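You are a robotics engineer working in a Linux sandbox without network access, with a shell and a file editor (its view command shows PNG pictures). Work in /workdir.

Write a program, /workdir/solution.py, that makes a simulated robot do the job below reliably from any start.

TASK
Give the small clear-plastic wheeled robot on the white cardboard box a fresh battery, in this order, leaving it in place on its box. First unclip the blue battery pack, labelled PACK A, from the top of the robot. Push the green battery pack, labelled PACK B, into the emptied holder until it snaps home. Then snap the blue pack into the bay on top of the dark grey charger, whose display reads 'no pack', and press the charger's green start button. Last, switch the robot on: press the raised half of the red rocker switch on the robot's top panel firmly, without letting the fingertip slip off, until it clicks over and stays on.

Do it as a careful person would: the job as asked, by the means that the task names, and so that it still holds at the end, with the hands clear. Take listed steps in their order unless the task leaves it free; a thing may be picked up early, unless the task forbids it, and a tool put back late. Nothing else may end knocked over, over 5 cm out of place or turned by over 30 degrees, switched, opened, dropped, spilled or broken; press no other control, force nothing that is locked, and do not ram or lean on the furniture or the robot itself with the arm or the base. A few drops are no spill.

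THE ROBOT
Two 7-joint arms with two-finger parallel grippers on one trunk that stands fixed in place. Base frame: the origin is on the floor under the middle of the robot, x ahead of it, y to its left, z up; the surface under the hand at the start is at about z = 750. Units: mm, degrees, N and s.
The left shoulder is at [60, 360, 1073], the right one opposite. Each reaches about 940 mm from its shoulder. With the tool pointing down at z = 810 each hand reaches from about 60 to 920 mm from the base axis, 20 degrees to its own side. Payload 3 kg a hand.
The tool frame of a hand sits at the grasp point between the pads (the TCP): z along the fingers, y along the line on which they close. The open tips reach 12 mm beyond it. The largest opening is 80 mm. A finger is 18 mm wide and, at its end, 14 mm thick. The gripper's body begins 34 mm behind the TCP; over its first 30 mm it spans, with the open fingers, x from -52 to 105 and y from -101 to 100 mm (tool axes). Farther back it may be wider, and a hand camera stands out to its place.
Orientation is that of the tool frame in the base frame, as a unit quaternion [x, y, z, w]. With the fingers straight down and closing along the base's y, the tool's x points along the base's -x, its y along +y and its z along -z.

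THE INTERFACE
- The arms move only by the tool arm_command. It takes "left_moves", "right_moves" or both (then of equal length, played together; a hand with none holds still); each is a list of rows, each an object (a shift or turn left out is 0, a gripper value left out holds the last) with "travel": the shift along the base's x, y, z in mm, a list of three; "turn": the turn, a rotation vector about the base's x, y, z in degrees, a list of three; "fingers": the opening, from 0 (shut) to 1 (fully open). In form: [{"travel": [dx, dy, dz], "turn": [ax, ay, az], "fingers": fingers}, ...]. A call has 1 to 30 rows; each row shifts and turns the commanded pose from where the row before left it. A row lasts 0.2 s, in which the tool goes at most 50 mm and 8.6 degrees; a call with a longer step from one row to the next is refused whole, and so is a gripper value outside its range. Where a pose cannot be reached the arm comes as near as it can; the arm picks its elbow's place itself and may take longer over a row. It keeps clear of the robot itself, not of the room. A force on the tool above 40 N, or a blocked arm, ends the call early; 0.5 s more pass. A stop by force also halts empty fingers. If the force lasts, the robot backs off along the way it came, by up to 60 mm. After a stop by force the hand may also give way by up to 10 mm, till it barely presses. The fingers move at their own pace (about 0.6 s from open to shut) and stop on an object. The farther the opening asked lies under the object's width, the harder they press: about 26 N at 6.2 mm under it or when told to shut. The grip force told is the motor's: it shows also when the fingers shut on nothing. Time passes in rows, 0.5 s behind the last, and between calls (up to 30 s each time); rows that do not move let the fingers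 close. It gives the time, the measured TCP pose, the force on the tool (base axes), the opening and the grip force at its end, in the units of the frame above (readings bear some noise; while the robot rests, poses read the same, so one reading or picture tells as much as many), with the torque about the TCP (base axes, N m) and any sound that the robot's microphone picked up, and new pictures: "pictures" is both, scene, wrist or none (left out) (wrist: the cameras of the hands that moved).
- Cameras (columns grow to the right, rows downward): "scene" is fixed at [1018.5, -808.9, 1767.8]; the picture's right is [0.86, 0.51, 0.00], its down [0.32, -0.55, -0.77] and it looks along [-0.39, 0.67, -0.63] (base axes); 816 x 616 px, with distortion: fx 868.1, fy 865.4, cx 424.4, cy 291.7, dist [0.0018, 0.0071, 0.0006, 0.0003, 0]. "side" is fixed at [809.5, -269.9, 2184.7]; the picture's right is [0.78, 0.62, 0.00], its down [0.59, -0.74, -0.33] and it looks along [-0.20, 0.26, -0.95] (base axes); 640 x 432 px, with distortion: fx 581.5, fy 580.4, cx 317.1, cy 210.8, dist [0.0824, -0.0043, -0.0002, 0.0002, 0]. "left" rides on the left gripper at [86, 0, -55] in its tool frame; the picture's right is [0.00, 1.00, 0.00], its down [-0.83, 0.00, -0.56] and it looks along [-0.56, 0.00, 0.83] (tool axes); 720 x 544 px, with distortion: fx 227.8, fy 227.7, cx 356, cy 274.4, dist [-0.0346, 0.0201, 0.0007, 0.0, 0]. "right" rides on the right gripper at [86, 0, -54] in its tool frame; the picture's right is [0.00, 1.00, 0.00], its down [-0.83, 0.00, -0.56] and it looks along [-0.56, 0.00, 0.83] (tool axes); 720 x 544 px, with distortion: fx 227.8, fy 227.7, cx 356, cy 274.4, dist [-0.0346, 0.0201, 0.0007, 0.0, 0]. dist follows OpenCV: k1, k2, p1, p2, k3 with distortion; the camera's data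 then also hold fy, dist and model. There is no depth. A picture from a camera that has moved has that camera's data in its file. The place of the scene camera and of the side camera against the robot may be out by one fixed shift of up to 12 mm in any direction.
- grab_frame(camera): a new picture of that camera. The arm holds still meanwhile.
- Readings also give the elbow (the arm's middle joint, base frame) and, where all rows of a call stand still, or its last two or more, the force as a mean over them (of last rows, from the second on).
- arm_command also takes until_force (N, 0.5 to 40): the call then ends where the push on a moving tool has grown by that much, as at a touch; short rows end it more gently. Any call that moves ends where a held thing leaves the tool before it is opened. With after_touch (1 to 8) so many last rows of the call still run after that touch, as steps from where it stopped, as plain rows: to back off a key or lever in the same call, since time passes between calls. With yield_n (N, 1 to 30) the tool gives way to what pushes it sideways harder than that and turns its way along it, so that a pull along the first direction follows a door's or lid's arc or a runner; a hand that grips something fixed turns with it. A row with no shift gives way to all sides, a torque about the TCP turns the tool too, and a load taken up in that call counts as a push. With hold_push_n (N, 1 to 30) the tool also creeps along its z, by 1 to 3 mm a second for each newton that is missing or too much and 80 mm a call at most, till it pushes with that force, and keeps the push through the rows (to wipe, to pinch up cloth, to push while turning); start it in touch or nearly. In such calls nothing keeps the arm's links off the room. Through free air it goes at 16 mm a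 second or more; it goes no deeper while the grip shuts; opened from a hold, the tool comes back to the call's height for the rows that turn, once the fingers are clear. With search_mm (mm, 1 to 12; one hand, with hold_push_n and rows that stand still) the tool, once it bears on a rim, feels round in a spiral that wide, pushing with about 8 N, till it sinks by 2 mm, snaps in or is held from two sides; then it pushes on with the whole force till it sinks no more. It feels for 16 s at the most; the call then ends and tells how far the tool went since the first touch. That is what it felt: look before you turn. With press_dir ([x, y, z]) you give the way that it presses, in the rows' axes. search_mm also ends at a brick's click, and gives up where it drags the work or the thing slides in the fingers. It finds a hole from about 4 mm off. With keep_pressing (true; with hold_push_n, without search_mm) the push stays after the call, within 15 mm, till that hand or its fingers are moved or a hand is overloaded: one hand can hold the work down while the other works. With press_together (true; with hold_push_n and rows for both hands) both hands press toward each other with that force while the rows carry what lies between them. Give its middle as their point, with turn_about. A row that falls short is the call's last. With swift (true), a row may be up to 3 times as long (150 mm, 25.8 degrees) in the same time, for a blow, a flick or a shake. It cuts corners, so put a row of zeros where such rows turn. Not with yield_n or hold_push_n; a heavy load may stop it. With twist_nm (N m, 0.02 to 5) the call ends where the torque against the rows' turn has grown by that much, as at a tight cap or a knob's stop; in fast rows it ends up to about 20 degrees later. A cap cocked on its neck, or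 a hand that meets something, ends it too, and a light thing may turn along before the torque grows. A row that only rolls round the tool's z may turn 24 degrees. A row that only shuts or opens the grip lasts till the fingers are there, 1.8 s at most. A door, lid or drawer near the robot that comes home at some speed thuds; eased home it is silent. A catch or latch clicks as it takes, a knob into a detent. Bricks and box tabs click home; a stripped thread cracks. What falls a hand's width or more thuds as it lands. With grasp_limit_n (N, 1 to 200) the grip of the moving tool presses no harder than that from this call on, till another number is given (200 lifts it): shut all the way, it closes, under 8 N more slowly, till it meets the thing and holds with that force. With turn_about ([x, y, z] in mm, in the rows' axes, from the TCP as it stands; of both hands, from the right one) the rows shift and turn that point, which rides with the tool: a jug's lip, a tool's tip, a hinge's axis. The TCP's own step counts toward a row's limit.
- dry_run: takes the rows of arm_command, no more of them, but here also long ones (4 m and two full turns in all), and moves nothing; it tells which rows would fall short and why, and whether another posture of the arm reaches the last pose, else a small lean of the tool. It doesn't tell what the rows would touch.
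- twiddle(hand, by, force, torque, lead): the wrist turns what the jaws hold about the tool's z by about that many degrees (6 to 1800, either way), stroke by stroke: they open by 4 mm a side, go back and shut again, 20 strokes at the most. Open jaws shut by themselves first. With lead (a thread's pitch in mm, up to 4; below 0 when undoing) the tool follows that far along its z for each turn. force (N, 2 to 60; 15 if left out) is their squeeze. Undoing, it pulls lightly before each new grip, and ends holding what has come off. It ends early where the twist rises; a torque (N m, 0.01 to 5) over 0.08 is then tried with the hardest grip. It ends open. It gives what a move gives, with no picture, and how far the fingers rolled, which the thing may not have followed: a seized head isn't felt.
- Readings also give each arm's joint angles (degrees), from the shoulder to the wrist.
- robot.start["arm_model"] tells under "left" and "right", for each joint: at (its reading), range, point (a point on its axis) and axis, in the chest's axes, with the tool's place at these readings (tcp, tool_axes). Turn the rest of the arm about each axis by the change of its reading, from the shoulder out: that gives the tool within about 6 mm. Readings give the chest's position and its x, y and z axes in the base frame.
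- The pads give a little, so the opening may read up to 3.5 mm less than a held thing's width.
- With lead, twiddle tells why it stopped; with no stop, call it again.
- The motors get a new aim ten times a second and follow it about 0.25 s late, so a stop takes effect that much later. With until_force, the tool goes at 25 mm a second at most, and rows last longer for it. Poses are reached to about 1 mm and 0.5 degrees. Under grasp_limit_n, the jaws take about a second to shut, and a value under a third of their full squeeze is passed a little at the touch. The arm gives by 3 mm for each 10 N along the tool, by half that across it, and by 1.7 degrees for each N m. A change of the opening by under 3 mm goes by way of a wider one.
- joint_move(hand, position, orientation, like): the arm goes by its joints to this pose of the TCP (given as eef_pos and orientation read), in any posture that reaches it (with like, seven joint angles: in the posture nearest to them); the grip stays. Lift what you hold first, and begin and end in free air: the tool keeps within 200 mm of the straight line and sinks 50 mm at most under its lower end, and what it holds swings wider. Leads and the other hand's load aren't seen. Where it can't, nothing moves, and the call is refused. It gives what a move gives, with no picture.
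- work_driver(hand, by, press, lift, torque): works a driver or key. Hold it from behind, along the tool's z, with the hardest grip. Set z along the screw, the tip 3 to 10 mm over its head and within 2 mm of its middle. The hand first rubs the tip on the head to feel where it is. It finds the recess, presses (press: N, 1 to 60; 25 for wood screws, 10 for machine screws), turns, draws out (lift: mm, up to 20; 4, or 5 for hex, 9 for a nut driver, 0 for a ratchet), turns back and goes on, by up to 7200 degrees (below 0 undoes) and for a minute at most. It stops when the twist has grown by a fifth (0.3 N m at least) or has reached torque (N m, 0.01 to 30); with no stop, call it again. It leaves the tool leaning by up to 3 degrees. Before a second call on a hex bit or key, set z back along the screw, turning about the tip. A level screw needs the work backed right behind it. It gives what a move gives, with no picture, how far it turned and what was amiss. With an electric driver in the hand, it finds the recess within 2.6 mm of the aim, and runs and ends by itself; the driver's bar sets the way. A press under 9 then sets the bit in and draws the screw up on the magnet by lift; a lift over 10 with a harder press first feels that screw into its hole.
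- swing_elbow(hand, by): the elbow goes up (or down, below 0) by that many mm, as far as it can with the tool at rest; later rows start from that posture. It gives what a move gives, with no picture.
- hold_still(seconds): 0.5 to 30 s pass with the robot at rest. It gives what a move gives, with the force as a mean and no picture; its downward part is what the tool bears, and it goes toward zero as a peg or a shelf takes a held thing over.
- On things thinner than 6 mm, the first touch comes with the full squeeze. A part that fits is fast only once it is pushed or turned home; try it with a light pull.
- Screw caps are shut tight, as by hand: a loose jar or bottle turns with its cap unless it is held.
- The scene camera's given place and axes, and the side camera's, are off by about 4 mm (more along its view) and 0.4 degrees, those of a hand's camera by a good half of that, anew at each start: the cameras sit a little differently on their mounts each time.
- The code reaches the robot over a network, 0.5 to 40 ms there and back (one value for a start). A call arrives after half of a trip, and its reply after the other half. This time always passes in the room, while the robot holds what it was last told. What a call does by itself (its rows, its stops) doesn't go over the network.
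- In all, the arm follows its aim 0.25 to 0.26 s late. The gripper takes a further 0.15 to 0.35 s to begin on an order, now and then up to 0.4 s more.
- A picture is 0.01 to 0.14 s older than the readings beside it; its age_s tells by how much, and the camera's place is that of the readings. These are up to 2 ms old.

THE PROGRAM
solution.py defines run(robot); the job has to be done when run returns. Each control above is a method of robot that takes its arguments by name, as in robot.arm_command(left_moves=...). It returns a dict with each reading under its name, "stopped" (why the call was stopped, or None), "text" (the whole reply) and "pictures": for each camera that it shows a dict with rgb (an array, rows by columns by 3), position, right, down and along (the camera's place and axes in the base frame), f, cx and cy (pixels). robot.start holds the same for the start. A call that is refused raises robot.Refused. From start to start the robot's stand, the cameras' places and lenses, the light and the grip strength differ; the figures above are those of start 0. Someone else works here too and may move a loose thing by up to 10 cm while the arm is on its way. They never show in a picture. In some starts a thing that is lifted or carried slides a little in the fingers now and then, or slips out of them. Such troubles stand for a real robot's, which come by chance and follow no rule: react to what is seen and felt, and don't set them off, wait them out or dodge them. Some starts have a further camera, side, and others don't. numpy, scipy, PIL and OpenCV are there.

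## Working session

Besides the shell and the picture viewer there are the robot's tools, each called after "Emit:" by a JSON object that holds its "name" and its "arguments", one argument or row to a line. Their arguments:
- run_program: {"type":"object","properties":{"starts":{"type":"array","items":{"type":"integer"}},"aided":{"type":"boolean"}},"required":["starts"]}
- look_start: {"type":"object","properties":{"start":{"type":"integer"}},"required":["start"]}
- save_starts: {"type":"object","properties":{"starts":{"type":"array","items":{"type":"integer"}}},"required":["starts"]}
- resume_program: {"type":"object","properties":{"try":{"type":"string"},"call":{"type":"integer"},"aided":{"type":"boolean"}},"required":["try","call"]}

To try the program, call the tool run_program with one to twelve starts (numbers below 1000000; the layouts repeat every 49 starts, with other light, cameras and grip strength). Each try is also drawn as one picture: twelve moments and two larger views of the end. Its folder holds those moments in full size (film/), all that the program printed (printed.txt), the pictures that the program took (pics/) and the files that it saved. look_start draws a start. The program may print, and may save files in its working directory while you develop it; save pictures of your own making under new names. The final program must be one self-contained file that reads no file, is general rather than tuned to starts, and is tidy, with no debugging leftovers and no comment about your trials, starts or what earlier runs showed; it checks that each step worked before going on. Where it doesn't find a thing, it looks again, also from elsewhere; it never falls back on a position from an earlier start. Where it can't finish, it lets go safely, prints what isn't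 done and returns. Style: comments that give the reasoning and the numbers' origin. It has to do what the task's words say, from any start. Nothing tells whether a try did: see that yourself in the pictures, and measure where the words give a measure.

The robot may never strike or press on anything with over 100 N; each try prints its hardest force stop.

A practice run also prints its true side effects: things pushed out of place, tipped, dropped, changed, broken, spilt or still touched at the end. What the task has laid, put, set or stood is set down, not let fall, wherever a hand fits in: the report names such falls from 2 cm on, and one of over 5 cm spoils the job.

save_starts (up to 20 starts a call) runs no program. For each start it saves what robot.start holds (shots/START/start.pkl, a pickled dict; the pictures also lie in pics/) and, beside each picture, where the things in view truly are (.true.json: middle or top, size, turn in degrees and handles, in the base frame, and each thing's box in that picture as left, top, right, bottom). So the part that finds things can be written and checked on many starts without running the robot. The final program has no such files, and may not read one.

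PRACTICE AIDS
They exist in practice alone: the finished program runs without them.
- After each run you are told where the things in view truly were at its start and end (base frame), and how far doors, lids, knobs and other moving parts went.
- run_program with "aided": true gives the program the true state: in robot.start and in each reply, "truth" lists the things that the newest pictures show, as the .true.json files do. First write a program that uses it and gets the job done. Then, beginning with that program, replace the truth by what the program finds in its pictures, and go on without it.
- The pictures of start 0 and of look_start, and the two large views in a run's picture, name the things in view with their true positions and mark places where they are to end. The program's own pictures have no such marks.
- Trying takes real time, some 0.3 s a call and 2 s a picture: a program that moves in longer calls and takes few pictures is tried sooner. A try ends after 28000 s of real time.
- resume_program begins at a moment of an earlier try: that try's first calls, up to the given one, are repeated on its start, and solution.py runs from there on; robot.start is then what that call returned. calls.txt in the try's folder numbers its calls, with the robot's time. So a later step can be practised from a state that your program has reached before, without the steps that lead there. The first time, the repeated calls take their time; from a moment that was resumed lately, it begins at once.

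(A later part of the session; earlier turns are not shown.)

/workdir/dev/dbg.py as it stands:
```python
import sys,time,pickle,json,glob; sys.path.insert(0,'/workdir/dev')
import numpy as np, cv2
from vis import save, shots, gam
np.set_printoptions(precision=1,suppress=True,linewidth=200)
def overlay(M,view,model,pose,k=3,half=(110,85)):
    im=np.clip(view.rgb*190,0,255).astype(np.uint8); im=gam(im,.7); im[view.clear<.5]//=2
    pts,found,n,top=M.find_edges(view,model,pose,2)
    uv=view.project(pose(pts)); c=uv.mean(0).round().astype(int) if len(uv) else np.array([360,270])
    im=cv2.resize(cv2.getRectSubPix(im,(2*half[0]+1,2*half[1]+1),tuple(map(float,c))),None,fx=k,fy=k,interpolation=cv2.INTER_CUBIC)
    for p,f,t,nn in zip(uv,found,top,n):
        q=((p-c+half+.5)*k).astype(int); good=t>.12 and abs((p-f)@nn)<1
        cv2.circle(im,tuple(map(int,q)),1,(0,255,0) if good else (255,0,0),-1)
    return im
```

```bash
cd /workdir; cat dev/p3_vision.py
```

```text
# -------------------------------------------------------------------------------------- vision

class View:
    """A picture with its camera, its colours divided by those of the table."""

    def __init__(self, picture, place=None):
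        self.place = np.array(picture["position"] if place is None else place, float)
        self.axes = np.array([picture["right"], picture["down"], picture["along"]], float)
        self.focus = np.array([picture["f"], picture.get("fy", picture["f"])])
        self.centre = np.array([picture["cx"], picture["cy"]])
        self.distortion = np.array(picture.get("dist", np.zeros(5)), float)
        rgb = cv2.GaussianBlur(picture["rgb"].astype(np.float32), (0, 0), 0.6)
        # The table fills most of every picture and is the brighter part of it.
        pixels = rgb[::4, ::4].reshape(-1, 3)
        brightness = pixels.sum(1)
        low, high = np.percentile(brightness, [55, 90])
        self.rgb = rgb / np.median(pixels[(brightness >= low) & (brightness <= high)], axis=0)
        self.clear = np.ones(rgb.shape[:2], np.float32)

    def project(self, points):
        local = (np.asarray(points, float) - self.place) @ self.axes.T
        # Clipped well outside the picture, where the lens formula no longer holds.
        x, y = np.moveaxis(np.clip(local[..., :2] / np.maximum(local[..., 2:], 1e-3), -3, 3), -1, 0)
        k1, k2, p1, p2, k3 = self.distortion
        r2 = x * x + y * y
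        gain = np.maximum(1 + r2 * (k1 + r2 * (k2 + r2 * k3)), 0.5)
        bent = [x * gain + 2 * p1 * x * y + p2 * (r2 + 2 * x * x),
                y * gain + 2 * p2 * x * y + p1 * (r2 + 2 * y * y)]
        return self.centre + self.focus * np.stack(bent, -1)

    def hide(self, points):
        """Ignore what lies behind the convex body with these corners."""
        cv2.fillConvexPoly(self.clear, cv2.convexHull(np.int32(self.project(points))), 0.0)

    def sample(self, pixels):
        """The colours at a grid of pixels, and whether each is in the picture and not hidden."""
        pixels = pixels.astype(np.float32)
        return (cv2.remap(self.rgb, pixels, None, cv2.INTER_LINEAR),
                cv2.remap(self.clear, pixels, None, cv2.INTER_LINEAR) > 0.99)

    def rectify(self, pose, half_x, half_y, pixel):
        """The x-y plane of pose as seen from straight above: columns along x, rows along y."""
        xs, ys = (pixel * np.arange(-round(half / pixel), round(half / pixel) + 1) for half in (half_x, half_y))
        grid = np.stack(np.broadcast_arrays(xs, ys[:, None], 0.0), -1)
        return self.sample(self.project(pose(grid)))


def features(rgb):
    """Brightness and two hues. The hues count double: most of the clutter is grey or black."""
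    return cv2.transform(np.minimum(rgb, 1.2), np.array([[1 / 3, 1 / 3, 1 / 3], [-2, 2, 0], [-1, -1, 2]]))


def match(view, model, around, span, pixel, rest=np.eye(3), headings=range(0, 360, 10)):
    """Where the model's origin, at the height of around and within span of it, fits the view.

    Returns (correlation, pose) of the best few places, best first.
    """
    template, middle, height = model.template(rest, pixel)
    template = cv2.GaussianBlur(features(template), (0, 0), 0.7)
    plane = Pose(around + height * Z)
    half = span + np.hypot(*middle) + pixel * max(template.shape[:2]) / 2
    rgb, seen = view.rectify(plane, half, half, pixel)
    rgb[~seen] = WHITE
    flat = features(rgb)
    side = len(flat)
    centre = (side - 1) / 2
    # A correlation ignores contrast, so on the bare table it would follow noise and shadows;
    # a faint chequer pattern, which no template resembles, gives that a floor.
    chequer = 0.1 * (np.indices((side, side)).sum(0) % 2)[..., None].astype(np.float32)
    found = []
    for heading in headings:
        spin = cv2.getRotationMatrix2D((centre, centre), float(heading), 1)
        turned = cv2.warpAffine(flat, spin, (side, side), borderValue=(1, 0, 0))
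        scores = cv2.matchTemplate(turned + chequer, template, cv2.TM_CCOEFF_NORMED)
        for _ in range(3):
            _, score, _, corner = cv2.minMaxLoc(scores)
            cv2.circle(scores, corner, int(30 / pixel), -1, -1)
            offset = (corner + (np.array(template.shape[1::-1]) - 1) / 2 - centre) * pixel - middle
            axes = turn(Z, heading)
            if np.hypot(*offset) <= span:
                found.append((score, Pose(around + axes @ [*offset, 0], axes @ rest)))
    return strongest(found)


def strongest(found, count=4, apart=30):
    """The best of these (score, pose) pairs that are at different places."""
    kept = []
    for score, pose in sorted(found, key=lambda pair: -pair[0]):
        if len(kept) < count and all(np.linalg.norm((pose.at - other.at)[:2]) > apart for _, other in kept):
            kept.append((score, pose))
    return kept


def find_edges(view, model, pose, reach):
    """Search across each edge of the model, up to reach pixels, for its step in colour.

    Returns the edge points (model frame), the pixels found, the edges' normals in the picture,
    and each step's size as a share of the expected one. Hidden points are left out.
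    """
    points, along, out, contrast = model.edges(pose.inverse()(view.place))
    pixels = view.project(pose(points))
    tangent = unit(view.project(pose(points + along)) - pixels)
    normal = tangent[:, ::-1] * [1, -1]
    normal *= np.sign(np.sum(normal * (view.project(pose(points + out)) - pixels), 1))[:, None]
    steps = np.arange(-reach - 1.5, reach + 1.6, 0.25)
    across = pixels[:, None] + steps[:, None] * normal[:, None]
    samples = [view.sample(across + side * tangent[:, None]) for side in (-1.2, 0, 1.2)]
    profile = np.einsum("nsc,nc->ns", np.mean([rgb for rgb, _ in samples], 0), contrast)
    rise = (profile[:, 10:] - profile[:, :-10]) / np.sum(contrast ** 2, 1)[:, None]
    steps = steps[5:-5]
    # The nearer of two like steps wins; a parabola through the peak gives the fraction.
    peak = 1 + np.argmax((rise * np.exp(-0.35 * (steps / reach) ** 2))[:, 1:-1], 1)
    before, top, after = (rise[np.arange(len(peak)), peak + k] for k in (-1, 0, 1))
    fraction = np.clip(0.5 * (before - after) / np.minimum(before - 2 * top + after, -1e-9), -1, 1)
    found = pixels + (steps[peak] + 0.25 * fraction)[:, None] * normal
    seen = samples[1][1][:, np.abs(np.arange(profile.shape[1]) - profile.shape[1] // 2) <= 8].all(1)
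    return points[seen], found[seen], normal[seen], top[seen]


def plainness(view, pose):
    """The share of a pack's image that shows no print where a plain face should be.

    A pack is nearly square in section, so its outline alone does not tell which face is up.
    """
    eye = pose.inverse()(view.place)
    areas = np.maximum(np.abs(eye) / PACK_HALF - 1, 1e-6)  # of the three faces in view, in proportion
    marked = np.zeros(3)
    for axis in range(2 if eye[2] > 0 else 3):
        spans = [np.linspace(4 - half, half - 4, 9) for half in PACK_HALF]
        spans[axis] = [np.sign(eye[axis]) * PACK_HALF[axis]]
        rgb, seen = view.sample(view.project(pose(corners(*spans)))[None])
        if seen.any():
            brightness = rgb[seen].mean(-1)
            marked[axis] = np.mean(np.abs(brightness - np.median(brightness)) > 0.1)
    return 1 - marked @ areas / areas.sum()


# The ways in which a fit may move a thing: three shifts, then three turns (base axes).
ANY_WAY = np.eye(6)
UPRIGHT = ANY_WAY[[0, 1, 2, 5]]
FLAT = ANY_WAY[[0, 1, 5]]  # for a known height: a small or far thing's size in a picture tells it poorly

# The share of its edges that a thing must show. The packs are plainer, so they must show more.
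SURE = {ROBOT: 0.6, CHARGER: 0.6, PACK_A: 0.7, PACK_B: 0.7}


def fit(view, model, pose, ways=UPRIGHT, reaches=(8, 6, 4, 3, 2, 2)):
    """Move the model until its edges lie on those in the view (Gauss-Newton, robust weights).

    Returns (quality, pose); quality is the share of visible edge points met within a pixel.
    """
    def moved(amounts):
        change = amounts @ ways
        return Pose(pose.at + change[:3], turn(change[3:], 1) @ pose.axes)

    def misses(amounts):
        return np.sum((view.project(moved(amounts)(points)) - found) * normal, 1)

    still = np.zeros(len(ways))
    for reach in reaches:
        points, found, normal, step = find_edges(view, model, pose, reach)
        distinct = step > 0.12
        if distinct.sum() < 20:
            return 0.0, pose
        miss = misses(still)
        slopes = np.stack([(misses(0.01 * way) - miss) / 0.01 for way in np.eye(len(ways))], 1)
        amounts = still
        for _ in range(8):
            weights = distinct / (1 + ((miss + slopes @ amounts) / (0.3 * reach)) ** 2) ** 2
            normal_matrix = slopes.T @ (weights[:, None] * slopes) + 0.02 * np.eye(len(ways))
            amounts = -np.linalg.solve(normal_matrix, slopes.T @ (weights * miss))
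        miss = misses(amounts)
        pose = moved(amounts)
    quality = np.mean(distinct & (np.abs(miss) < 1))
    return quality * (plainness(view, pose) if model in (PACK_A, PACK_B) else 1.0), pose


def best_fit(view, model, poses, ways=UPRIGHT):
    return max((fit(view, model, pose, ways) for pose in poses), key=lambda pair: pair[0], default=(0.0, None))


def face_label(view, pose):
    """Of the four ways a pack can lie in one outline, the one that puts its label where it shows."""
    def evidence(trial):
        eye = trial.inverse()(view.place)
        if unit(eye - PACK_HALF * Z)[2] < 0.15:
            return 0.12  # a label that shows has some 0.4 of contrast, a plain face none
        lines = corners((-12.0, 9.0), np.linspace(-14, 14, 9), PACK_HALF[2:]).reshape(2, -1, 3)
        stripe, lettering = view.sample(view.project(trial(lines)))[0].mean((1, 2))
        return lettering - stripe

    return max((pose * Pose(axes=turn(axis, 180)) for axis in (0 * X, X, Y, Z)), key=evidence)


def half_height(axes):
    """How far a pack in this attitude reaches above and below its middle."""
    return np.abs(axes[2]) @ PACK_HALF


def find_pack(view, pack, supports, pixel, guesses, wanted):
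    """A pack's best (quality, pose) on these supports, each a point on a surface and a span round it.

    Label up is tried first. Only a pack that has fallen lies on another face, or aslant. Standing
    on end comes last, as that small outline can also fit a part of a pack that is lying.
    """
    def candidates(rest):
        return [pose for point, span in supports
                for _, pose in match(view, pack, point + half_height(rest) * Z, span, pixel, rest)[:2] if wanted(pose)]

    def fallen(*rests):
        return [face_label(view, pose) for rest in rests for pose in candidates(rest)]

    def best():
        return max(found, key=lambda pair: pair[0])

    upright = [pose * Pose(axes=turn(Z, heading)) for pose in candidates(np.eye(3)) for heading in (0, 180)]
    found = [best_fit(view, pack, upright + guesses, FLAT)]
    if best()[0] < 0.76:
        lying = fallen(turn(Y, 90), turn(Y, 180))
        found.append(best_fit(view, pack, lying, FLAT))
        if best()[0] < 0.85 and pixel < 2:
            found.append(best_fit(view, pack, upright + guesses + lying, ANY_WAY))
    if best()[0] < SURE[pack]:
        found.append(best_fit(view, pack, fallen(turn(X, 90)), FLAT))
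    return best()
```

```bash
cd /workdir; cat dev/p4_arm.py dev/p9_debug.py
```

```text
# ---------------------------------------------------------------------------------------- arms

class Trouble(Exception):
    """Something has not gone as it should; the step is begun again from a fresh look."""


class Knock(Trouble):
    """The arm has met something in what was taken for free air."""


# The fingers lean outward. That is what lets the left arm reach the robot at the far side of the
# table, and it turns the hand's camera (34 degrees off the fingers) almost straight down.
LEAN = 26.0


def hand_axes(lean=LEAN):
    """Fingers down, closing along y, the camera on the +x side."""
    return turn(Y, -lean) @ turn(X, 180)


class Arm:
    """One arm with its hand and camera. Both arms share the newest reading, in the dict state."""

    def __init__(self, robot, side, state):
        self.robot, self.side, self.state = robot, side, state
        self.pack = None   # what the hand holds,
        self.grip = None   # its pose in the tool frame,
        self.width = None  # its width between the fingers,
        self.grip_seen = False  # and whether the last look has confirmed that pose
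        self.mount = None  # the camera's place from the TCP, in the camera's axes
        self.mount_quality = 0.0
        model = robot.start["arm_model"][side]
        self.shoulder = np.add(model["point"][0], state["chest position"])
        self.wrist_middle = np.mean(model["range"][6])
        self.wrist_sense = -np.sign(np.dot(model["axis"][6], model["tool_axes"][2]))

    def read(self, name):
        return np.array(self.state[f"{self.side}_{name}"], float)

    @property
    def pose(self):
        return Pose(self.read("eef_pos"), Rotation.from_quat(self.read("orientation")).as_matrix())

    def command(self, rows, **options):
        """Plays the rows and returns why they were stopped, or None."""
        for first in range(0, len(rows), 30):
            try:
                reply = self.robot.arm_command(**{f"{self.side}_moves": rows[first:first + 30]}, **options)
            except self.robot.Refused as refusal:
                # The arm may have moved all the same, so the readings are taken afresh.
                reply = dict(self.robot.hold_still(seconds=0.5), stopped=str(refusal))
            self.state.update(reply)
            for line in reply["text"].splitlines():
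                if line.startswith("heard"):
                    self.state["sounds"] += re.findall(r"[a-z]+", line)[1:]
            if reply["stopped"]:
                return reply["stopped"]
        return None

    def line(self, target, step=50.0, spin=25.0):
        """Poses on the straight way to target, turning the way that spares the last joint."""
        start = self.pose
        swing = np.diff([np.degrees(np.arctan2(*(pose.at - self.shoulder)[1::-1])) for pose in (start, target)])[0]
        wrist = self.read("joint angles")[6]
        neutral = swing + self.wrist_sense * (self.wrist_middle - wrist)
        yaw = neutral + (target.heading - start.heading - neutral + 180) % 360 - 180
        rest = turn_between(turn(Z, yaw) @ start.axes, target.axes)
        count = int(max(np.linalg.norm(target.at - start.at) / step, (abs(yaw) + np.linalg.norm(rest)) / spin)) + 1
        return [Pose(start.at + share * (target.at - start.at), turn(rest, share) @ turn(Z, share * yaw) @ start.axes)
                for share in np.linspace(0, 1, count + 1)]

    @staticmethod
    def rows(poses, step=np.inf, spin=np.inf):
        rows = []
        for start, end in zip(poses, poses[1:]):
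            shift, rotation = end.at - start.at, turn_between(start.axes, end.axes)
            count = int(max(np.linalg.norm(shift) / step, np.linalg.norm(rotation) / spin)) + 1
            rows += [{"travel": list(shift / count), "turn": list(rotation / count)}] * count
        return rows

    def reaches(self, target):
        rows = self.rows(self.line(target, step=150.0, spin=60.0))
        return "fall short" not in self.robot.dry_run(**{f"{self.side}_moves": rows})["text"]

    def follow(self, poses, step=40.0):
        """Moves through free air. The rows count from the measured pose, which takes out the sag."""
        stopped = self.command(self.rows(poses, step, spin=8.0))
        self.check_hold()
        if stopped:
            raise Knock(stopped)
        if np.linalg.norm(self.pose.at - poses[-1].at) > 12:
            raise Trouble(f"the {self.side} hand has fallen short")

    def settle(self, target):
        """Goes to a near pose, correcting until it is met within 0.4 mm and half a degree."""
        for _ in range(4):
            self.follow([self.pose, target], step=15.0)
            pose = self.pose
            if np.linalg.norm(pose.at - target.at) < 0.4 and np.linalg.norm(turn_between(pose.axes, target.axes)) < 0.5:
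                return
        if np.linalg.norm(pose.at - target.at) > 2:
            raise Trouble(f"the {self.side} hand has fallen short")

    def feel(self, shift, force, step=2.0):
        """Moves slowly until the push has grown by force; tells whether it has."""
        end = self.pose.shifted(shift)
        stopped = self.command(self.rows([self.pose, end], step), until_force=force)
        if not stopped and np.linalg.norm(self.pose.at - end.at) > 2:
            # A stop takes the load off by itself; without one the arm stays sprung against the work.
            self.command(self.rows([end, self.pose], 10.0))
        self.check_hold()
        return bool(stopped)

    def rise(self, by, step=15.0):
        self.follow([self.pose, self.pose.shifted(by * Z)], step)

    def open(self):
        self.pack = None
        self.command([{"fingers": 1.0}])

    def shut(self):
        self.command([{"fingers": 0.0}])

    def holds(self):
        """The pads give by up to 3.5 mm, and the reading bears some noise."""
        return self.pack is not None and abs(self.read("grip_width") - self.width) < 5

    def check_hold(self):
        if self.pack and not self.holds():
            raise Trouble(f"{self.pack.name} is not between the fingers")

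    def calibrate(self, picture):
        """The camera sits some mm off its given place. The open fingertips in its picture tell where."""
        view, tool = View(picture), self.pose
        quality, seen = max((fit(view, Fingertips, tool.shifted(guess @ view.axes), ANY_WAY[:3], (6, 4, 2, 2))
                             for guess in corners((-4, 0, 4), (-2, 2), (-4, 4))), key=lambda pair: pair[0])
        if self.mount is None or quality > self.mount_quality:
            self.mount_quality = quality
            self.mount = view.axes @ (view.place - (seen.at if quality > 0.7 else tool.at))

    def look(self):
        """A picture from the hand at rest, with the hand itself hidden."""
        stopped = self.command([{}], pictures="wrist")
        self.check_hold()
        if stopped:
            raise Trouble(stopped)
        picture, tool, half = self.state["pictures"][self.side], self.pose, self.read("grip_width") / 2
        if self.mount is None or (self.mount_quality < 0.95 and half > 39.5):
            self.calibrate(picture)
        view = View(picture)
        view.place = tool.at + self.mount @ view.axes
        for side in (-1, 1):
            view.hide(tool(corners((-10, 10), (side * (half - 0.5), side * (half + 15)), (-7, 10))))  # pad
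            view.hide(tool(corners((-11, 11), (side * (half + 7), side * (half + 35)), (-45, -6))))   # finger
        view.clear[int(view.project(tool([25, 0, -34]))[1]):] = 0                                     # body
        return view




def note(*items):
    out = []
    for item in items:
        if isinstance(item, Pose):
            out.append("%s r%s" % (np.round(item.at, 1).tolist(), np.round(turn_between(np.eye(3), item.axes), 1).tolist()))
        elif isinstance(item, (float, np.floating)):
            out.append("%.2f" % item)
        else:
            out.append(str(item))
    LOG.append(" ".join(out))


LOG = []
_run = run


def run(robot):
    class Spy:
        start, Refused = robot.start, robot.Refused
        count = 0

        def __getattr__(self, name):
            def call(**kw):
                reply = getattr(robot, name)(**kw)
                Spy.count += 1
                extra = [l for l in reply["text"].splitlines() if l.startswith("heard")]
                if reply.get("stopped") and "as much as was asked" not in reply["stopped"]:
                    extra.append(reply["stopped"])
                if reply.get("pictures"):
                    extra.append("pic")
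                    for cam, pic in reply["pictures"].items():
                        if cam + "_eef_pos" in reply:
                            META.append(dict(call=Spy.count, cam=cam, pos=reply[cam + "_eef_pos"], quat=reply[cam + "_orientation"], w=reply[cam + "_grip_width"], truth=reply.get("truth"), pic={k: v for k, v in pic.items() if k != "rgb"}))
                if extra:
                    LOG.append("  #%d t%s %s" % (Spy.count, reply.get("time"), extra))
                return reply
            return call

    META = []
    import builtins, pickle, traceback
    global print
    print = lambda *a: (LOG.append(" ".join(map(str, a))), builtins.print(*a))
    try:
        _run(Spy())
    except Exception:
        print(traceback.format_exc()[-900:])
    open("log.txt", "w").write("\n".join(LOG) + "\n")
    pickle.dump(META, open("meta.pkl", "wb"))
```

```bash
cd /workdir; ls runs | tr '\n' ' '; echo; sed -n '/def push_in/,/def poise/p' runs/019_start113/solution.py; grep -n "BESIDE\|beside" runs/019_start113/solution.py; cat dev/sm.sh dev/mkf.sh dev/mkx.sh dev/x2.py; cat dev/x1.py
```

```text
003_start0 004_start1 005_start1 006_start1 007_start1 008_start10 008_start2 008_start5 008_start8 009_start100 009_start101 010_start101 011_start101 012_start101 013_start101 014_start102 014_start103 014_start104 014_start105 014_start106 014_start107 014_start108 014_start109 015_start101 016_start110 016_start111 016_start112 017_start110 018_start110 019_start113 019_start114 019_start115 019_start116 019_start117 019_start118 019_start119 019_start120 019_start121 019_start122 019_start123 019_start124 020_start0 020_start1 020_start2 020_start3 020_start4 020_start5 021_start4 022_start110 023_start1003 023_start20457 023_start31338 023_start47001 023_start512345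 023_start65432 023_start777777 023_start900013 024_start512345 025_start512345 
    def push_in(self, arm, station):
        """Puts the held pack between the holder's end tabs, pushes it down and lets go."""
        # From beside the holder the pack does not hide it. The side is the one the packs come from.
        beside = Pose((-50, -90 if station is ROBOT else 60, 70)) * GRIP
        self.visit(arm, station, beside)
        # The tabs leave 2 mm of play each way; a pack that lands on one stops 10 mm too high.
        for nudge in (0.0, 0.0, 1.5, -1.5, 3.0, -3.0):
            if not self.plain_grip(arm):
                raise Trouble(f"{arm.pack.name} has slid in the fingers")
            seat = self.places[station] * SEAT.shifted(nudge * Y)
            arm.settle((seat * arm.grip.inverse()).shifted(30 * Z))
            quality, pose = fit([self.look(arm)], station, self.places[station])
            note("hover", quality, pose)
            if quality < SURE[station] or not close_to(pose, self.places[station], 3, 2):
                self.visit(arm, station, beside)
                continue
            if not self.plain_grip(arm):
                continue
            target = seat * arm.grip.inverse()
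            arm.settle(target.shifted(16 * Z))
            arm.feel(-19 * Z, force=8.0)
            note("in1", self.state["sounds"], seat.inverse() * arm.pose * arm.grip)
            if not self.snapped() and arm.pose.at[2] < target.at[2] + 7:
                arm.feel(-20 * Z, force=18.0)  # over the catch, which takes about 10 N
                note("in2", self.state["sounds"], seat.inverse() * arm.pose * arm.grip)
            if self.snapped() or abs(arm.pose.at[2] - target.at[2]) < 7:
                self.release(arm)
                return
            arm.rise(target.at[2] + 30 - arm.pose.at[2])
        raise Trouble(f"{arm.pack.name} does not go between the tabs")

    def poise(self, arm, point, heading, lean=LEAN):
92:                    beside, other = self.paint_at(point + 1.5 * out)
95:                    on_rim = body is not None and beside == -2
184:# keep clear of the roller button beside it.
917:        # From beside the holder the pack does not hide it. The side is the one the packs come from.
918:        beside = Pose((-50, -90 if station is ROBOT else 60, 70)) * GRIP
919:        self.visit(arm, station, beside)
929:                self.visit(arm, station, beside)
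# summary of runs: sm.sh 016
cd /workdir/runs; for r in $1_*; do echo "== $r $(tail -1 $r/printed.txt | cut -c1-60)"; grep -E "Trouble|Traceback|Error|stopped|thud|left the|broke" $r/log.txt | cut -c1-200; echo "   let: $(grep ^lettering $r/log.txt | awk '{printf "%s ",$2}') clicks: $(grep -o 'click' $r/log.txt | wc -l) takes: $(grep -c ^take $r/log.txt) surveys: $(grep -c ^survey $r/log.txt) appr: $(grep -c ^approach $r/log.txt) in1: $(grep -c ^in1 $r/log.txt) seated: $(grep ^seated $r/log.txt | sed -E 's/seated //; s/ r\[.*//' | tr -d "' " | tr '\n' ' ') maxheld: $(grep ^held $r/log.txt | tr -d '[],r' | awk '{for(i=3;i<=8;i++){a=$i<0?-$i:$i; if(a>m)m=a}; if(!q||$2<q)q=$2} END{print m, q}')"; done
# usage: mkf.sh "['drop1','drop2']" seed
cd /workdir/dev; sed "s/%KINDS%/$1/; s/%SEED%/${2:-0}/" x2.py > /tmp/x2.py; sh mk.sh; sh mkx.sh /tmp/x2.py
# usage: mkx.sh exp.py  -> solution.py with an experiment as run()
cd /workdir/dev; python - "$1" <<'P'
import sys,pickle
am=pickle.load(open('/workdir/shots/0/start.pkl','rb'))['arm_model']
s=''.join(open(f).read() for f in ['p1_geom.py','p2_models.py','p3_vision.py','p4_arm.py','p5_job.py'])
s+='\nAM=%r\n'%am+open(sys.argv[1]).read()+open('p9_debug.py').read()
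open('../solution.py','w').write(s)
P
_job_run = run
KINDS = %KINDS%


def run(robot):
    rng = np.random.default_rng(int(abs(sum(robot.start["left_eef_pos"]) * 1000 + sum(robot.start["right_eef_pos"]) * 10)) + %SEED%)
    kind = KINDS[rng.integers(len(KINDS))]
    print("FAULT", kind)
    st = dict(carry=0, done=False)
    travel0, take0, find0, lower0 = Job.travel, Job.take, Job.find_things, Job.lower

    def take(self, arm, pack):
        st["carry"] += 1; st["in_take"] = True
        try:
            return take0(self, arm, pack)
        finally:
            st["in_take"] = False

    def travel(self, arm, target):
        if kind.startswith("drop") and arm.pack and not st["done"] and st["carry"] == int(kind[4]):
            st["done"] = True
            line = [arm.pose, *map(self.aloft, arm.line(target, step=35.0, spin=8.0))]
            k = rng.integers(1, len(line))
            rows = arm.rows(line[:k + 1], 40, 8)
            for i in range(max(0, len(rows) - 2), len(rows)):
                rows[i] = dict(rows[i], fingers=1.0)
            arm.command(rows); arm.shut()
            note("dropped at", arm.pose)
            arm.check_hold()
        travel0(self, arm, target)

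    def lower(self, arm, target, force):
        if kind.startswith("slide") and not st["done"] and st["carry"] == int(kind[5]):
            st["done"] = True
            off = Pose((rng.uniform(-7, 7), 0, rng.uniform(0, 6)), turn(Y, rng.uniform(-10, 25)))
            moved = target * GRIP.inverse() * off * GRIP
            note("slide", off)
            arm.follow([arm.pose, moved.shifted(50 * Z)])
            ok = lower0(self, arm, moved, force)
            st["lie"] = target.inverse() * moved
            return ok
        return lower0(self, arm, target, force)

    look0 = Job.look

    def look(self, arm):
        if "lie" in st and arm.pack:
            arm.grip = st.pop("lie") * arm.grip
        view = look0(self, arm)
        for t in self.state.get("truth") or []:
            if "battery" in str(t.get("name")):
                note("   true", t.get("name"), t.get("middle"), t.get("turn"))
        return view

    def find_things(self):
        find0(self)
        if kind.startswith("move") and not st["done"]:
            st["done"] = True
            old = self.places[PACK_B]
            arm, _ = take0(self, self.left, PACK_B)
            while True:
                a = rng.uniform(0, 360)
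                at = old.at + turn(Z, a) @ X * rng.uniform(50, 100)
                place = Pose(at, turn(Z, old.heading + rng.uniform(-1, 1) * int(kind[4:])))
                tgt = place * arm.grip.inverse()
                if self.has_room(tgt, PACK_B) and self.places[CHARGER].inverse()(at)[1] > 85 and arm.reaches(tgt):
                    break
            self.go(arm, self.over(tgt)); arm.feel(-70 * Z, 4.0, 4.0); arm.open(); arm.rise(60)
            note("moved to", place)
            self.places[PACK_B] = old

    Job.take, Job.travel, Job.find_things, Job.lower, Job.look = take, travel, find_things, lower, look
    _job_run(robot)
def run(robot):
    robot.start.setdefault("arm_model", AM)
    job = Job(robot); a = job.left
    job.park = lambda arm: None
    job.places = {ROBOT: Pose((925, 230.6, 916.8))}
    r1 = lambda v: np.round(v, 1).tolist()
    def state():
        h = job.lettering(a, ROBOT, ROBOT_SCREEN)
        v = a.look(); q, rp = fit(v, ROBOT, job.places[ROBOT]); q, p = fit(v, PACK_B, rp * SEAT, FLAT)
        return h, p, (rp * SEAT).inverse() * p
    h, p, rel = state()
    for dx, dy, firm in %CASES%:
        job.go(a, job.over(p * GRIP)); job.lower(a, p * GRIP, 5.0); a.shut()
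        a.pack, a.grip, a.width = PACK_B, a.pose.inverse() * p, 72
        job.state["sounds"] = []
        a.rise(24, step=3.0); a.rise(6)
        for _ in range(2):
            q, job.places[ROBOT] = fit(job.look(a), ROBOT, job.places[ROBOT])
            seat = job.places[ROBOT] * SEAT
            a.settle((seat * a.grip.inverse()).shifted(30 * Z))
        target = seat.shifted((dx, dy, 0)) * a.grip.inverse()
        a.settle(target.shifted(15 * Z)); p0 = a.pose.at - target.at
        s = a.feel(-18 * Z, force=8.0); p1 = a.pose.at - target.at; s1 = list(job.state["sounds"]); p2 = p1 * 0
        if (firm or not job.snapped()) and p1[2] < 7:
            a.feel(-20 * Z, force=18.0); p2 = a.pose.at - target.at
        if p1[2] >= 7:
            a.rise(10); target = seat * a.grip.inverse(); a.settle(target.shifted(15 * Z)); a.feel(-18 * Z, force=8.0); a.feel(-20 * Z, force=18.0)
        job.release(a, seat)
        h, p, rel = state()
        print((dx, dy, firm), r1(p0[:2]), "S" if s else "-", r1(p1), s1, r1(p2), job.state["sounds"][len(s1):], "lit", h, r1(rel.at[:2]), round(rel.heading, 1))
```

```bash
cd /workdir; grep -v "^  #.*\['pic'\]" runs/023_start512345/log.txt 2>/dev/null | head -60 || ls runs/023_start512345; ls runs/023_start512345; cat runs/023_start512345/printed.txt
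```

```text
survey the robot 0.98 [923.8, 231.4, 917.0] r[0.0, 0.0, 0.1]
survey the charger 0.97 [686.6, -253.6, 787.0] r[0.0, 0.0, 0.1]
survey pack B 0.83 [626.1, -117.2, 763.0] r[0.0, 0.0, 23.9]
approach the robot 0.84 [924.5, 231.8, 917.2] r[0.0, 0.0, -0.1]
approach pack A 0.81 [924.2, 232.1, 930.2] r[0.0, 0.0, 0.1]
take left [0.0, 0.0, -0.0] r[-0.0, 0.0, -0.0] 72.00 26.00
  #19 t41.6 ['heard: pop']
held 0.82 [0.6, -0.3, 0.2] r[-0.3, 0.7, -0.1]
spot [524.0, -18.9, 763.6] r[-0.3, -0.7, 0.0] 26.00
held 0.95 [0.8, -0.2, 0.1] r[-0.3, -0.1, -0.3]
approach pack B 0.99 [624.9, -115.1, 763.0] r[0.0, 0.0, 23.8]
take left [-0.0, -0.0, -0.0] r[0.0, 0.0, -0.0] 72.00 26.00
held 0.95 [1.1, -0.1, 3.4] r[-0.1, 0.1, 0.1]
held 0.93 [0.7, -0.0, 3.6] r[0.1, 1.2, 0.3]
approach the robot 0.22 [961.2, 355.1, 906.7] r[0.0, 0.0, 165.3]
held 0.93 [0.7, -0.1, 3.7] r[-0.2, 0.2, -0.0]
survey the robot 0.98 [923.4, 232.1, 917.2] r[0.0, 0.0, 0.2]
held 0.91 [0.6, -0.1, 3.8] r[-0.3, 1.4, 0.0]
approach the robot 0.23 [963.4, 358.8, 905.1] r[0.0, 0.0, 165.3]
held 0.90 [0.9, -0.1, 3.6] r[-0.1, 0.1, 0.1]
survey the robot 0.99 [923.5, 231.7, 917.2] r[0.0, 0.0, -0.0]
held 0.93 [1.0, -0.1, 3.7] r[-0.1, 0.7, -0.0]
approach the robot 0.22 [962.4, 359.0, 899.7] r[0.0, 0.0, 165.1]
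held 0.89 [1.0, -0.1, 3.7] r[-0.1, -0.1, 0.1]
survey the robot 0.97 [923.2, 231.7, 917.2] r[0.0, 0.0, 0.0]
held 0.91 [0.8, -0.1, 3.9] r[-0.0, 1.0, -0.0]
approach the robot 0.88 [924.2, 232.3, 917.0] r[0.0, 0.0, 0.1]
held 0.88 [0.6, -0.1, 4.0] r[0.2, 1.5, 0.4]
hover 0.87 [923.9, 232.0, 916.7] r[0.0, 0.0, -0.0]
  #75 t131.5 ['heard: snap']
in1 ['snap'] [0.3, -1.2, 0.6] r[0.4, -0.3, 0.3]
seated ['snap'] [0.4, -1.6, 0.7] r[0.0, 0.0, 0.4] 0.81
approach pack A 0.98 [524.4, -19.3, 762.9] r[0.0, 0.0, 0.4]
take right [0.0, -0.0, 0.0] r[-0.0, -0.0, 0.0] 72.00 26.00
held 0.95 [0.2, -0.1, -0.6] r[-0.0, 0.0, -0.3]
held 0.95 [0.2, -0.1, -0.7] r[-0.0, 0.4, -0.4]
approach the charger 0.96 [686.6, -250.1, 787.3] r[0.0, 0.0, -0.0]
held 0.93 [-0.4, -0.2, -0.1] r[-0.2, 0.8, -0.4]
hover 0.98 [686.2, -250.1, 786.8] r[0.0, 0.0, -0.2]
  #108 t174.2 ['heard: snap']
in1 ['snap'] [0.7, -0.4, 0.2] r[0.0, -0.4, 0.1]
seated ['snap'] [0.2, -0.4, 0.7] r[0.0, 0.0, 0.3] 0.88
approach the charger 0.89 [685.8, -250.5, 787.1] r[0.0, 0.0, 0.4]
lettering 16.00
  #120 t191.6 ['heard: click']
approach the charger 0.89 [686.0, -250.5, 787.1] r[0.0, 0.0, 0.4]
lettering 16.00
Trouble: the charger's display does not show charging.
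approach the charger 0.90 [685.9, -250.5, 787.1] r[0.0, 0.0, 0.4]
lettering 16.00
  #133 t211.7 ['heard: click']
approach the charger 0.89 [685.8, -250.6, 787.0] r[0.0, 0.0, 0.4]
lettering 13.00
approach the robot 0.99 [924.6, 230.5, 916.9] r[0.0, 0.0, -0.3]
  #147 t238.9 ['heard: click']
approach the robot 0.97 [925.0, 230.6, 916.8] r[0.0, 0.0, -0.3]
lettering 0.00
Trouble: the robot's display has stayed dark.
approach the robot 0.96 [925.1, 230.6, 916.7] r[0.0, 0.0, -0.3]
approach the robot 0.97 [925.3, 230.4, 916.5] r[0.0, 0.0, -0.3]
calls.txt
film
film.png
log.txt
meta.pkl
pics
printed.txt
solution.py
Trouble: the charger's display does not show charging.
Trouble: the robot's display has stayed dark.
Trouble: the robot's display has stayed dark.
Trouble: the robot's display has stayed dark.
Trouble: the robot's display has stayed dark.
Trouble: the robot's display has stayed dark.
Trouble: the robot's display has stayed dark.
Not done: switching the robot on; taking the hands clear.
```

```bash
cd /workdir; grep -v "^  #.*\['pic'\]" runs/023_start31338/log.txt | grep -E "in1|in2|heard|hover|seated|Trouble" | head -40; echo; for r in runs/019_* runs/023_* runs/020_* runs/016_* runs/014_*; do echo "$r: $(grep -E '^in[12]' $r/log.txt | head -2 | sed -E "s/ r\[.*//" | tr -d "'" | tr '\n' ' ') | $(grep -E '^seated' $r/log.txt | head -1 | sed -E "s/ r\[.*//" | tr -d "'")"; done
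```

```text
  #19 t41.1 ['heard: pop']
Trouble: the robot is not to be seen.
Trouble: the robot is not to be seen.
Trouble: the robot is not to be seen.
hover 0.89 [923.9, 282.3, 916.9] r[0.0, 0.0, 0.5]
  #207 t398.2 ['heard: snap']
  #208 t399.0 ['heard: pop']
in1 ['snap', 'pop'] [-1.5, -0.2, -0.1] r[0.0, -0.3, -0.2]
in2 ['snap', 'pop'] [-1.4, -0.5, -0.4] r[0.4, -1.0, -0.2]
seated ['snap', 'pop'] [-1.7, -0.8, -0.2] r[0.0, 0.0, 0.1] 0.82
Trouble: pack B has not snapped home in the robot.
hover 0.88 [924.4, 282.3, 916.6] r[0.0, 0.0, 0.6]
in1 [] [-3.5, 1.6, 0.4] r[-0.4, -0.8, 0.2]
in2 [] [-1.5, 1.8, -0.3] r[0.0, -0.9, 0.3]
seated [] [-1.6, 1.8, 0.2] r[0.0, 0.0, -0.0] 0.82
Trouble: pack B has not snapped home in the robot.
Trouble: the robot is not to be seen.

runs/019_start113: in1 [] [0.5, 0.3, 2.5] in2 [snap] [1.0, 0.3, -1.8]  | seated [snap] [1.0, 0.3, -1.0]
runs/019_start114: in1 [] [0.3, 0.2, 2.9] in2 [snap] [1.0, -0.3, -2.2]  | seated [snap] [1.0, 0.1, -2.4]
runs/019_start115: in1 [] [-0.3, 0.3, 2.2] in2 [snap] [1.0, 0.3, -2.5]  | seated [snap] [1.0, 0.2, -2.2]
runs/019_start116: in1 [] [1.3, 0.3, 2.9] in2 [snap] [2.1, -0.0, -1.6]  | seated [snap] [2.0, -0.1, -2.0]
runs/019_start117: in1 [] [-0.1, -0.3, 2.7] in2 [snap] [0.2, -0.9, -1.4]  | seated [snap] [0.4, -0.8, -0.8]
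runs/019_start118: in1 [] [1.1, -0.6, 3.2] in2 [snap] [1.0, -0.9, -1.4]  | seated [snap] [1.0, -0.8, -0.6]
runs/019_start119: in1 [] [-0.1, 0.6, 2.2] in2 [snap] [0.8, 0.3, -2.4]  | seated [snap] [0.2, 0.8, -1.9]
runs/019_start120: in1 [] [0.5, 0.7, 3.5] in2 [snap] [0.7, 0.5, -1.1]  | seated [snap] [1.1, 0.4, -0.5]
runs/019_start121: in1 [] [0.7, -0.7, 2.7] in2 [snap] [0.8, -0.6, -1.6]  | seated [snap] [0.6, -0.4, -1.0]
runs/019_start122: in1 [] [-0.2, -0.3, 2.8] in2 [snap] [0.5, -0.6, -1.5]  | seated [snap] [0.6, -0.7, -0.9]
runs/019_start123: in1 [] [0.4, 0.2, 2.7] in2 [snap] [1.1, -0.2, -1.6]  | seated [snap] [1.1, -0.1, -1.1]
runs/019_start124: in1 [] [0.6, 0.3, 3.4] in2 [snap] [1.4, -0.1, -1.5]  | seated [snap] [1.5, -0.0, -1.3]
runs/023_start1003: in1 [] [-1.1, -0.2, 3.5] in2 [snap] [-0.7, -0.2, -1.0]  | seated [snap] [-0.5, -0.1, -0.5]
runs/023_start20457:  | 
runs/023_start31338: in1 [snap, pop] [-1.5, -0.2, -0.1] in2 [snap, pop] [-1.4, -0.5, -0.4]  | seated [snap, pop] [-1.7, -0.8, -0.2]
runs/023_start47001:  | 
runs/023_start512345: in1 [snap] [0.3, -1.2, 0.6] in1 [snap] [0.7, -0.4, 0.2]  | seated [snap] [0.4, -1.6, 0.7]
runs/023_start65432: in1 [snap] [-1.3, -0.1, -0.5] in1 [snap] [0.2, 0.1, 0.0]  | seated [snap] [-1.4, -0.2, -0.7]
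runs/023_start777777:  | 
runs/023_start900013:  | 
runs/020_start0: in1 [] [-0.3, -0.1, 3.3] in2 [snap] [0.4, 0.0, -0.9]  | seated [snap] [0.1, 0.1, -0.6]
runs/020_start1: in1 [] [-0.3, 0.8, 3.1] in2 [snap] [0.3, 1.1, -1.5]  | seated [snap] [0.3, 1.0, -0.7]
runs/020_start2: in1 [] [0.6, 0.4, 2.7] in2 [snap] [0.6, -0.1, -1.3]  | seated [snap] [0.5, 0.0, -1.7]
runs/020_start3: in1 [] [0.5, 2.4, -0.3] in2 [] [1.5, 1.9, -0.9]  | seated [] [0.9, 2.1, -1.5]
runs/020_start4:  | 
runs/020_start5: in1 [] [1.2, 0.1, 2.7] in2 [snap] [1.9, 0.1, -1.6]  | seated [snap] [1.5, 0.1, -1.0]
runs/016_start110: in1 [] [0.3, 0.1, 3.2] in2 [snap] [0.4, 0.1, -1.1]  | seated [snap] [0.5, 0.0, -0.3]
runs/016_start111: in1 [] [-0.1, 0.7, 3.1] in2 [snap] [0.4, 1.0, -1.3]  | seated [snap] [0.9, 0.7, -0.3]
runs/016_start112: in1 [] [0.3, 0.1, 3.2] in2 [snap] [1.7, -0.1, -1.6]  | 
runs/014_start102: in1 [] [0.3, 0.0, 2.5] in2 [snap] [0.7, -0.1, -2.4]  | 
runs/014_start103: in1 [] [0.4, -0.3, 2.7] in2 [snap] [0.8, -0.1, -1.6]  | 
runs/014_start104: in1 [] [0.9, 0.2, 2.2] in2 [] [1.7, -0.1, -2.5]  | 
runs/014_start105: in1 [] [0.1, -0.2, 2.7] in2 [snap] [1.8, -0.3, -1.9]  | 
runs/014_start106: in1 [] [0.9, 0.3, 2.7] in2 [snap] [1.3, -0.0, -1.9]  | 
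runs/014_start107: in1 [] [-0.0, 0.7, 3.4] in2 [snap] [0.4, 0.8, -1.2]  | 
runs/014_start108: in1 [] [-0.2, 0.3, 2.1] in2 [snap] [0.5, 0.8, -2.4]  | 
runs/014_start109: in1 [] [-0.6, -0.4, 2.4] in2 [snap] [1.4, -0.6, -2.0]  | 
```

```bash
cd /workdir; sed -n 68,82p runs/023_start512345/calls.txt | cut -c1-300; echo; ls runs/024_start512345 runs/025_start512345; cat runs/024_start512345/printed.txt; cat runs/025_start512345/printed.txt
```

```text
68 124.4 s arm_command
69 125.1 s arm_command
70 125.9 s arm_command
71 126.6 s arm_command
72 127.5 s arm_command
73 128.3 s arm_command
74 129.0 s arm_command
75 131.5 s arm_command
76 132.2 s arm_command
77 134.0 s arm_command
78 135.5 s arm_command
79 136.2 s arm_command
80 136.3 s dry_run
81 140.2 s arm_command
82 143.9 s arm_command

runs/024_start512345:
calls.txt
film
film.png
log.txt
meta.pkl
pics
printed.txt
solution.py

runs/025_start512345:
calls.txt
film
film.png
log.txt
meta.pkl
pics
printed.txt
solution.py
8.0 [('wheel', [882.0, 237.0, 857.0], -90.0, 0), ('spare', [924.0, 231.0, 930.0], -89.0, 1)]
[] 7.5 [('wheel', [883.0, 237.0, 857.0], -90.0, 0), ('spare', [924.0, 232.0, 929.0], -89.0, 0)]
0 943.0 [0.  0.  0.9] []
1 942.9 [-2.2  0.6 -1.3] []
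2 943.1 [-0.4  0.2 -4.7] []
3 943.2 [-1.7 -0.8 -8. ] []
4 945.5 [-1.3 -0.1 -7.7] []
5 946.6 [-1.3 -1.2 -8.4] []
6 946.9 [ 0.1 -0.9 -8.7] []
7 948.2 [-0.3  0.7 -8.3] []
(0, 0, 0) [0.2, -0.6] S [0.9, -0.3, 5.5] ['pop', 'click'] [0.1, -0.4, 5.4] ['click', 'click'] lit 0.0 [1.2, -0.1] -3.5
Traceback (most recent call last):
  File "solution.py", line 1188, in run
    _run(Spy())
    ~~~~^^^^^^^
  File "solution.py", line 1125, in run
    job.go(a, job.over(p * GRIP)); job.lower(a, p * GRIP, 5.0); a.shut()
    ~~~~~~^^^^^^^^^^^^^^^^^^^^^^^
  File "solution.py", line 699, in go
    self.travel(arm, target)
    ~~~~~~~~~~~^^^^^^^^^^^^^
  File "solution.py", line 689, in travel
    arm.follow([arm.pose, *map(self.aloft, arm.line(target, step=35.0, spin=8.0))])
    ~~~~~~~~~~^^^^^^^^^^^^^^^^^^^^^^^^^^^^^^^^^^^^^^^^^^^^^^^^^^^^^^^^^^^^^^^^^^^^^
  File "solution.py", line 542, in follow
    raise Trouble(f"the {self.side} hand has fallen short")
<run_path>.Trouble: the left hand has fallen short
```

```bash
cd /workdir; for r in runs/019_* runs/020_start[0125]; do echo "$r: $(grep -E '^in[12]' $r/log.txt | tail -n +3 | sed -E "s/ r\[.*//" | tr -d "'" | tr '\n' ' ') | $(grep -E '^seated' $r/log.txt | tail -n +2 | sed -E "s/ r\[.*//" | tr -d "'" | tr '\n' ' ')"; done; cat dev/rp.py dev/vis.py; ls runs/019_start113/pics | head -40
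```

```text
runs/019_start113: in1 [snap] [0.7, -0.2, -0.0]  | seated [snap] [0.6, -0.2, 0.4] 
runs/019_start114: in1 [snap] [0.8, -0.5, 1.8]  | seated [snap] [0.8, 0.3, 2.1] 
runs/019_start115: in1 [snap] [1.2, -0.7, 1.0]  | seated [snap] [1.3, -0.3, 1.2] 
runs/019_start116: in1 [snap] [0.4, -0.6, 0.4]  | seated [snap] [0.6, -0.2, 1.0] 
runs/019_start117: in1 [snap] [-0.0, -0.9, 0.8]  | seated [snap] [-0.0, -0.5, 0.9] 
runs/019_start118: in1 [] [0.2, 0.7, 1.3] in2 [] [0.1, 0.6, 1.3]  | seated [] [0.4, 0.5, 0.5] seated [snap] [1.2, 0.6, 0.7] 
runs/019_start119: in1 [snap] [1.4, 0.4, 0.3]  | seated [snap] [0.9, 0.3, -0.3] 
runs/019_start120: in1 [snap] [1.3, 0.2, 0.0]  | seated [snap] [1.0, 0.2, 0.3] 
runs/019_start121: in1 [snap] [1.0, -0.3, -0.2]  | seated [snap] [1.3, -0.3, 0.2] 
runs/019_start122: in1 [snap] [0.8, -0.0, 0.5]  | seated [snap] [0.9, -0.2, 1.1] 
runs/019_start123: in1 [snap] [0.7, 0.2, -0.2]  | seated [snap] [0.8, 0.4, -0.5] 
runs/019_start124: in1 [snap] [0.7, 0.1, -0.8]  | seated [snap] [0.5, 0.1, -0.5] 
runs/020_start0: in1 [snap] [0.9, -0.2, 0.5]  | seated [snap] [0.6, -0.4, 0.9] 
runs/020_start1: in1 [snap] [0.6, -0.1, 0.3]  | seated [snap] [0.6, 0.3, 0.8] 
runs/020_start2: in1 [snap] [0.6, -0.1, 0.3]  | seated [snap] [0.4, -0.1, 0.5] 
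runs/020_start5: in1 [snap] [0.3, 0.1, 0.6]  | seated [snap] [0.4, 0.8, 0.6] 
from dbg import *
import sol as M
from PIL import Image
from scipy.spatial.transform import Rotation as Rot
def meta(run):
    out={}
    files={c:[f for f in sorted(glob.glob(f'/workdir/runs/{run}/pics/*_{c}.png')) if '/000_' not in f] for c in('left','right')}
    for m in pickle.load(open(f'/workdir/runs/{run}/meta.pkl','rb')):
        m['pic']['rgb']=np.array(Image.open(files[m['cam']].pop(0)).convert('RGB')); out.setdefault(m['call'],m)
    return out
def tool(s): return M.Pose(s['pos'],Rot.from_quat(s['quat']).as_matrix())
def mount_of(s):
    v=M.View(s['pic']); T=tool(s)
    q,p=max((M.fit(v,M.Fingertips,T.shifted(d@v.axes),np.eye(6)[:3],(6,4,2,2)) for d in M.corners((-4,0,4),(-2,2),(-4,4))),key=lambda r:r[0])
    return q,v.axes@(v.place-p.at)
def mounts(S):
    out={}
    for side in('left','right'):
        c=[mount_of(s) for s in [s for s in S.values() if s['cam']==side and s['w']>79][:2]]
        if c: out[side]=max(c,key=lambda r:r[0])[1]
    return out
def view(s,mount,held=None):
    v=M.View(s['pic']); v.place=s['pos']+mount[s['cam']]@v.axes; T=tool(s); h=s['w']/2
    for sg in(-1,1):
        v.hide(T(M.corners((-10,10),(sg*(h-.5),sg*(h+15)),(-7,10))))
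        v.hide(T(M.corners((-11,11),(sg*(h+7),sg*(h+35)),(-45,-6))))
    row=int(v.project(T([25,0,-34]))[1]); v.clear[row:]=0
    if held is not None: v.hide(held(M.PACK_A.box(2)))
    return v
def crop(s,k=1.5): return cv2.resize(gam(s['pic']['rgb'][130:440,200:520],.7),None,fx=k,fy=k,interpolation=cv2.INTER_CUBIC)
import numpy as np, cv2, pickle, json
def project(c,P):
    d=np.asarray(P,float)-c['position']
    z=d@np.asarray(c['along']); x=d@np.asarray(c['right'])/z; y=d@np.asarray(c['down'])/z
    k1,k2,p1,p2,k3=c['dist']; r2=x*x+y*y; g=1+r2*(k1+r2*(k2+r2*k3))
    xd=x*g+2*p1*x*y+p2*(r2+2*x*x); yd=y*g+p1*(r2+2*y*y)+2*p2*x*y
    return np.stack([c['cx']+c['f']*xd,c['cy']+c['fy']*yd],-1)
def ray(c,uv):
    K=np.array([[c['f'],0,c['cx']],[0,c['fy'],c['cy']],[0,0,1]])
    n=cv2.undistortPoints(np.array(uv,float).reshape(-1,1,2),K,np.array(c['dist'],float)).reshape(-1,2)
    d=n[:,:1]*np.array(c['right'])+n[:,1:]*np.array(c['down'])+np.array(c['along'])
    return d/np.linalg.norm(d,axis=1,keepdims=True)
def plane(c,o,u,v,hu,hv,s):
    a=np.arange(-hu,hu+1e-6,1/s); b=np.arange(-hv,hv+1e-6,1/s)
    P=np.array(o,float)+a[None,:,None]*np.array(u,float)+b[:,None,None]*np.array(v,float)
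    m=project(c,P).astype(np.float32)
    return cv2.remap(c['rgb'],m[...,0],m[...,1],cv2.INTER_CUBIC)
def grid(im,hu,hv,s,st=10):
    im=im.copy()
    for a in range(-int(hu//st)*st,int(hu)+1,st):
        x=int(round((a+hu)*s)); im[::4,min(x,im.shape[1]-1)]=(0,255,255); cv2.putText(im,str(a),(x+2,12),0,.4,(255,255,0))
    for a in range(-int(hv//st)*st,int(hv)+1,st):
        y=int(round((a+hv)*s)); im[min(y,im.shape[0]-1),::4]=(0,255,255); cv2.putText(im,str(a),(2,y-2),0,.4,(255,255,0))
    return im
def save(ims,cols,f='/tmp/v/a.png'):
    ims=list(ims)
    h=max(i.shape[0] for i in ims); w=max(i.shape[1] for i in ims)
    ims=[np.pad(i if i.ndim==3 else np.dstack([i]*3),((0,h-i.shape[0]),(0,w-i.shape[1]),(0,0))) for i in ims]
    while len(ims)%cols: ims.append(ims[0]*0)
    cv2.imwrite(f,np.vstack([np.hstack(ims[i:i+cols]) for i in range(0,len(ims),cols)])[...,::-1])
def shots(run): return {s['tag']:s for s in pickle.load(open(f'/workdir/runs/{run}/shots.pkl','rb'))}
def gam(im,g=0.6): return (255*(im/255.)**g).astype(np.uint8)
000_left.json
000_left.png
000_right.json
000_right.png
000_scene.json
000_scene.png
000_side.json
000_side.png
005_left.json
005_left.png
008_left.json
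008_left.png
010_left.json
010_left.png
022_left.json
022_left.png
029_left.json
029_left.png
039_left.json
039_left.png
054_left.json
054_left.png
057_left.json
057_left.png
063_left.json
063_left.png
074_left.json
074_left.png
079_right.json
079_right.png
096_right.json
096_right.png
099_right.json
099_right.png
102_right.json
102_right.png
111_right.json
111_right.png
114_right.json
114_right.png
```

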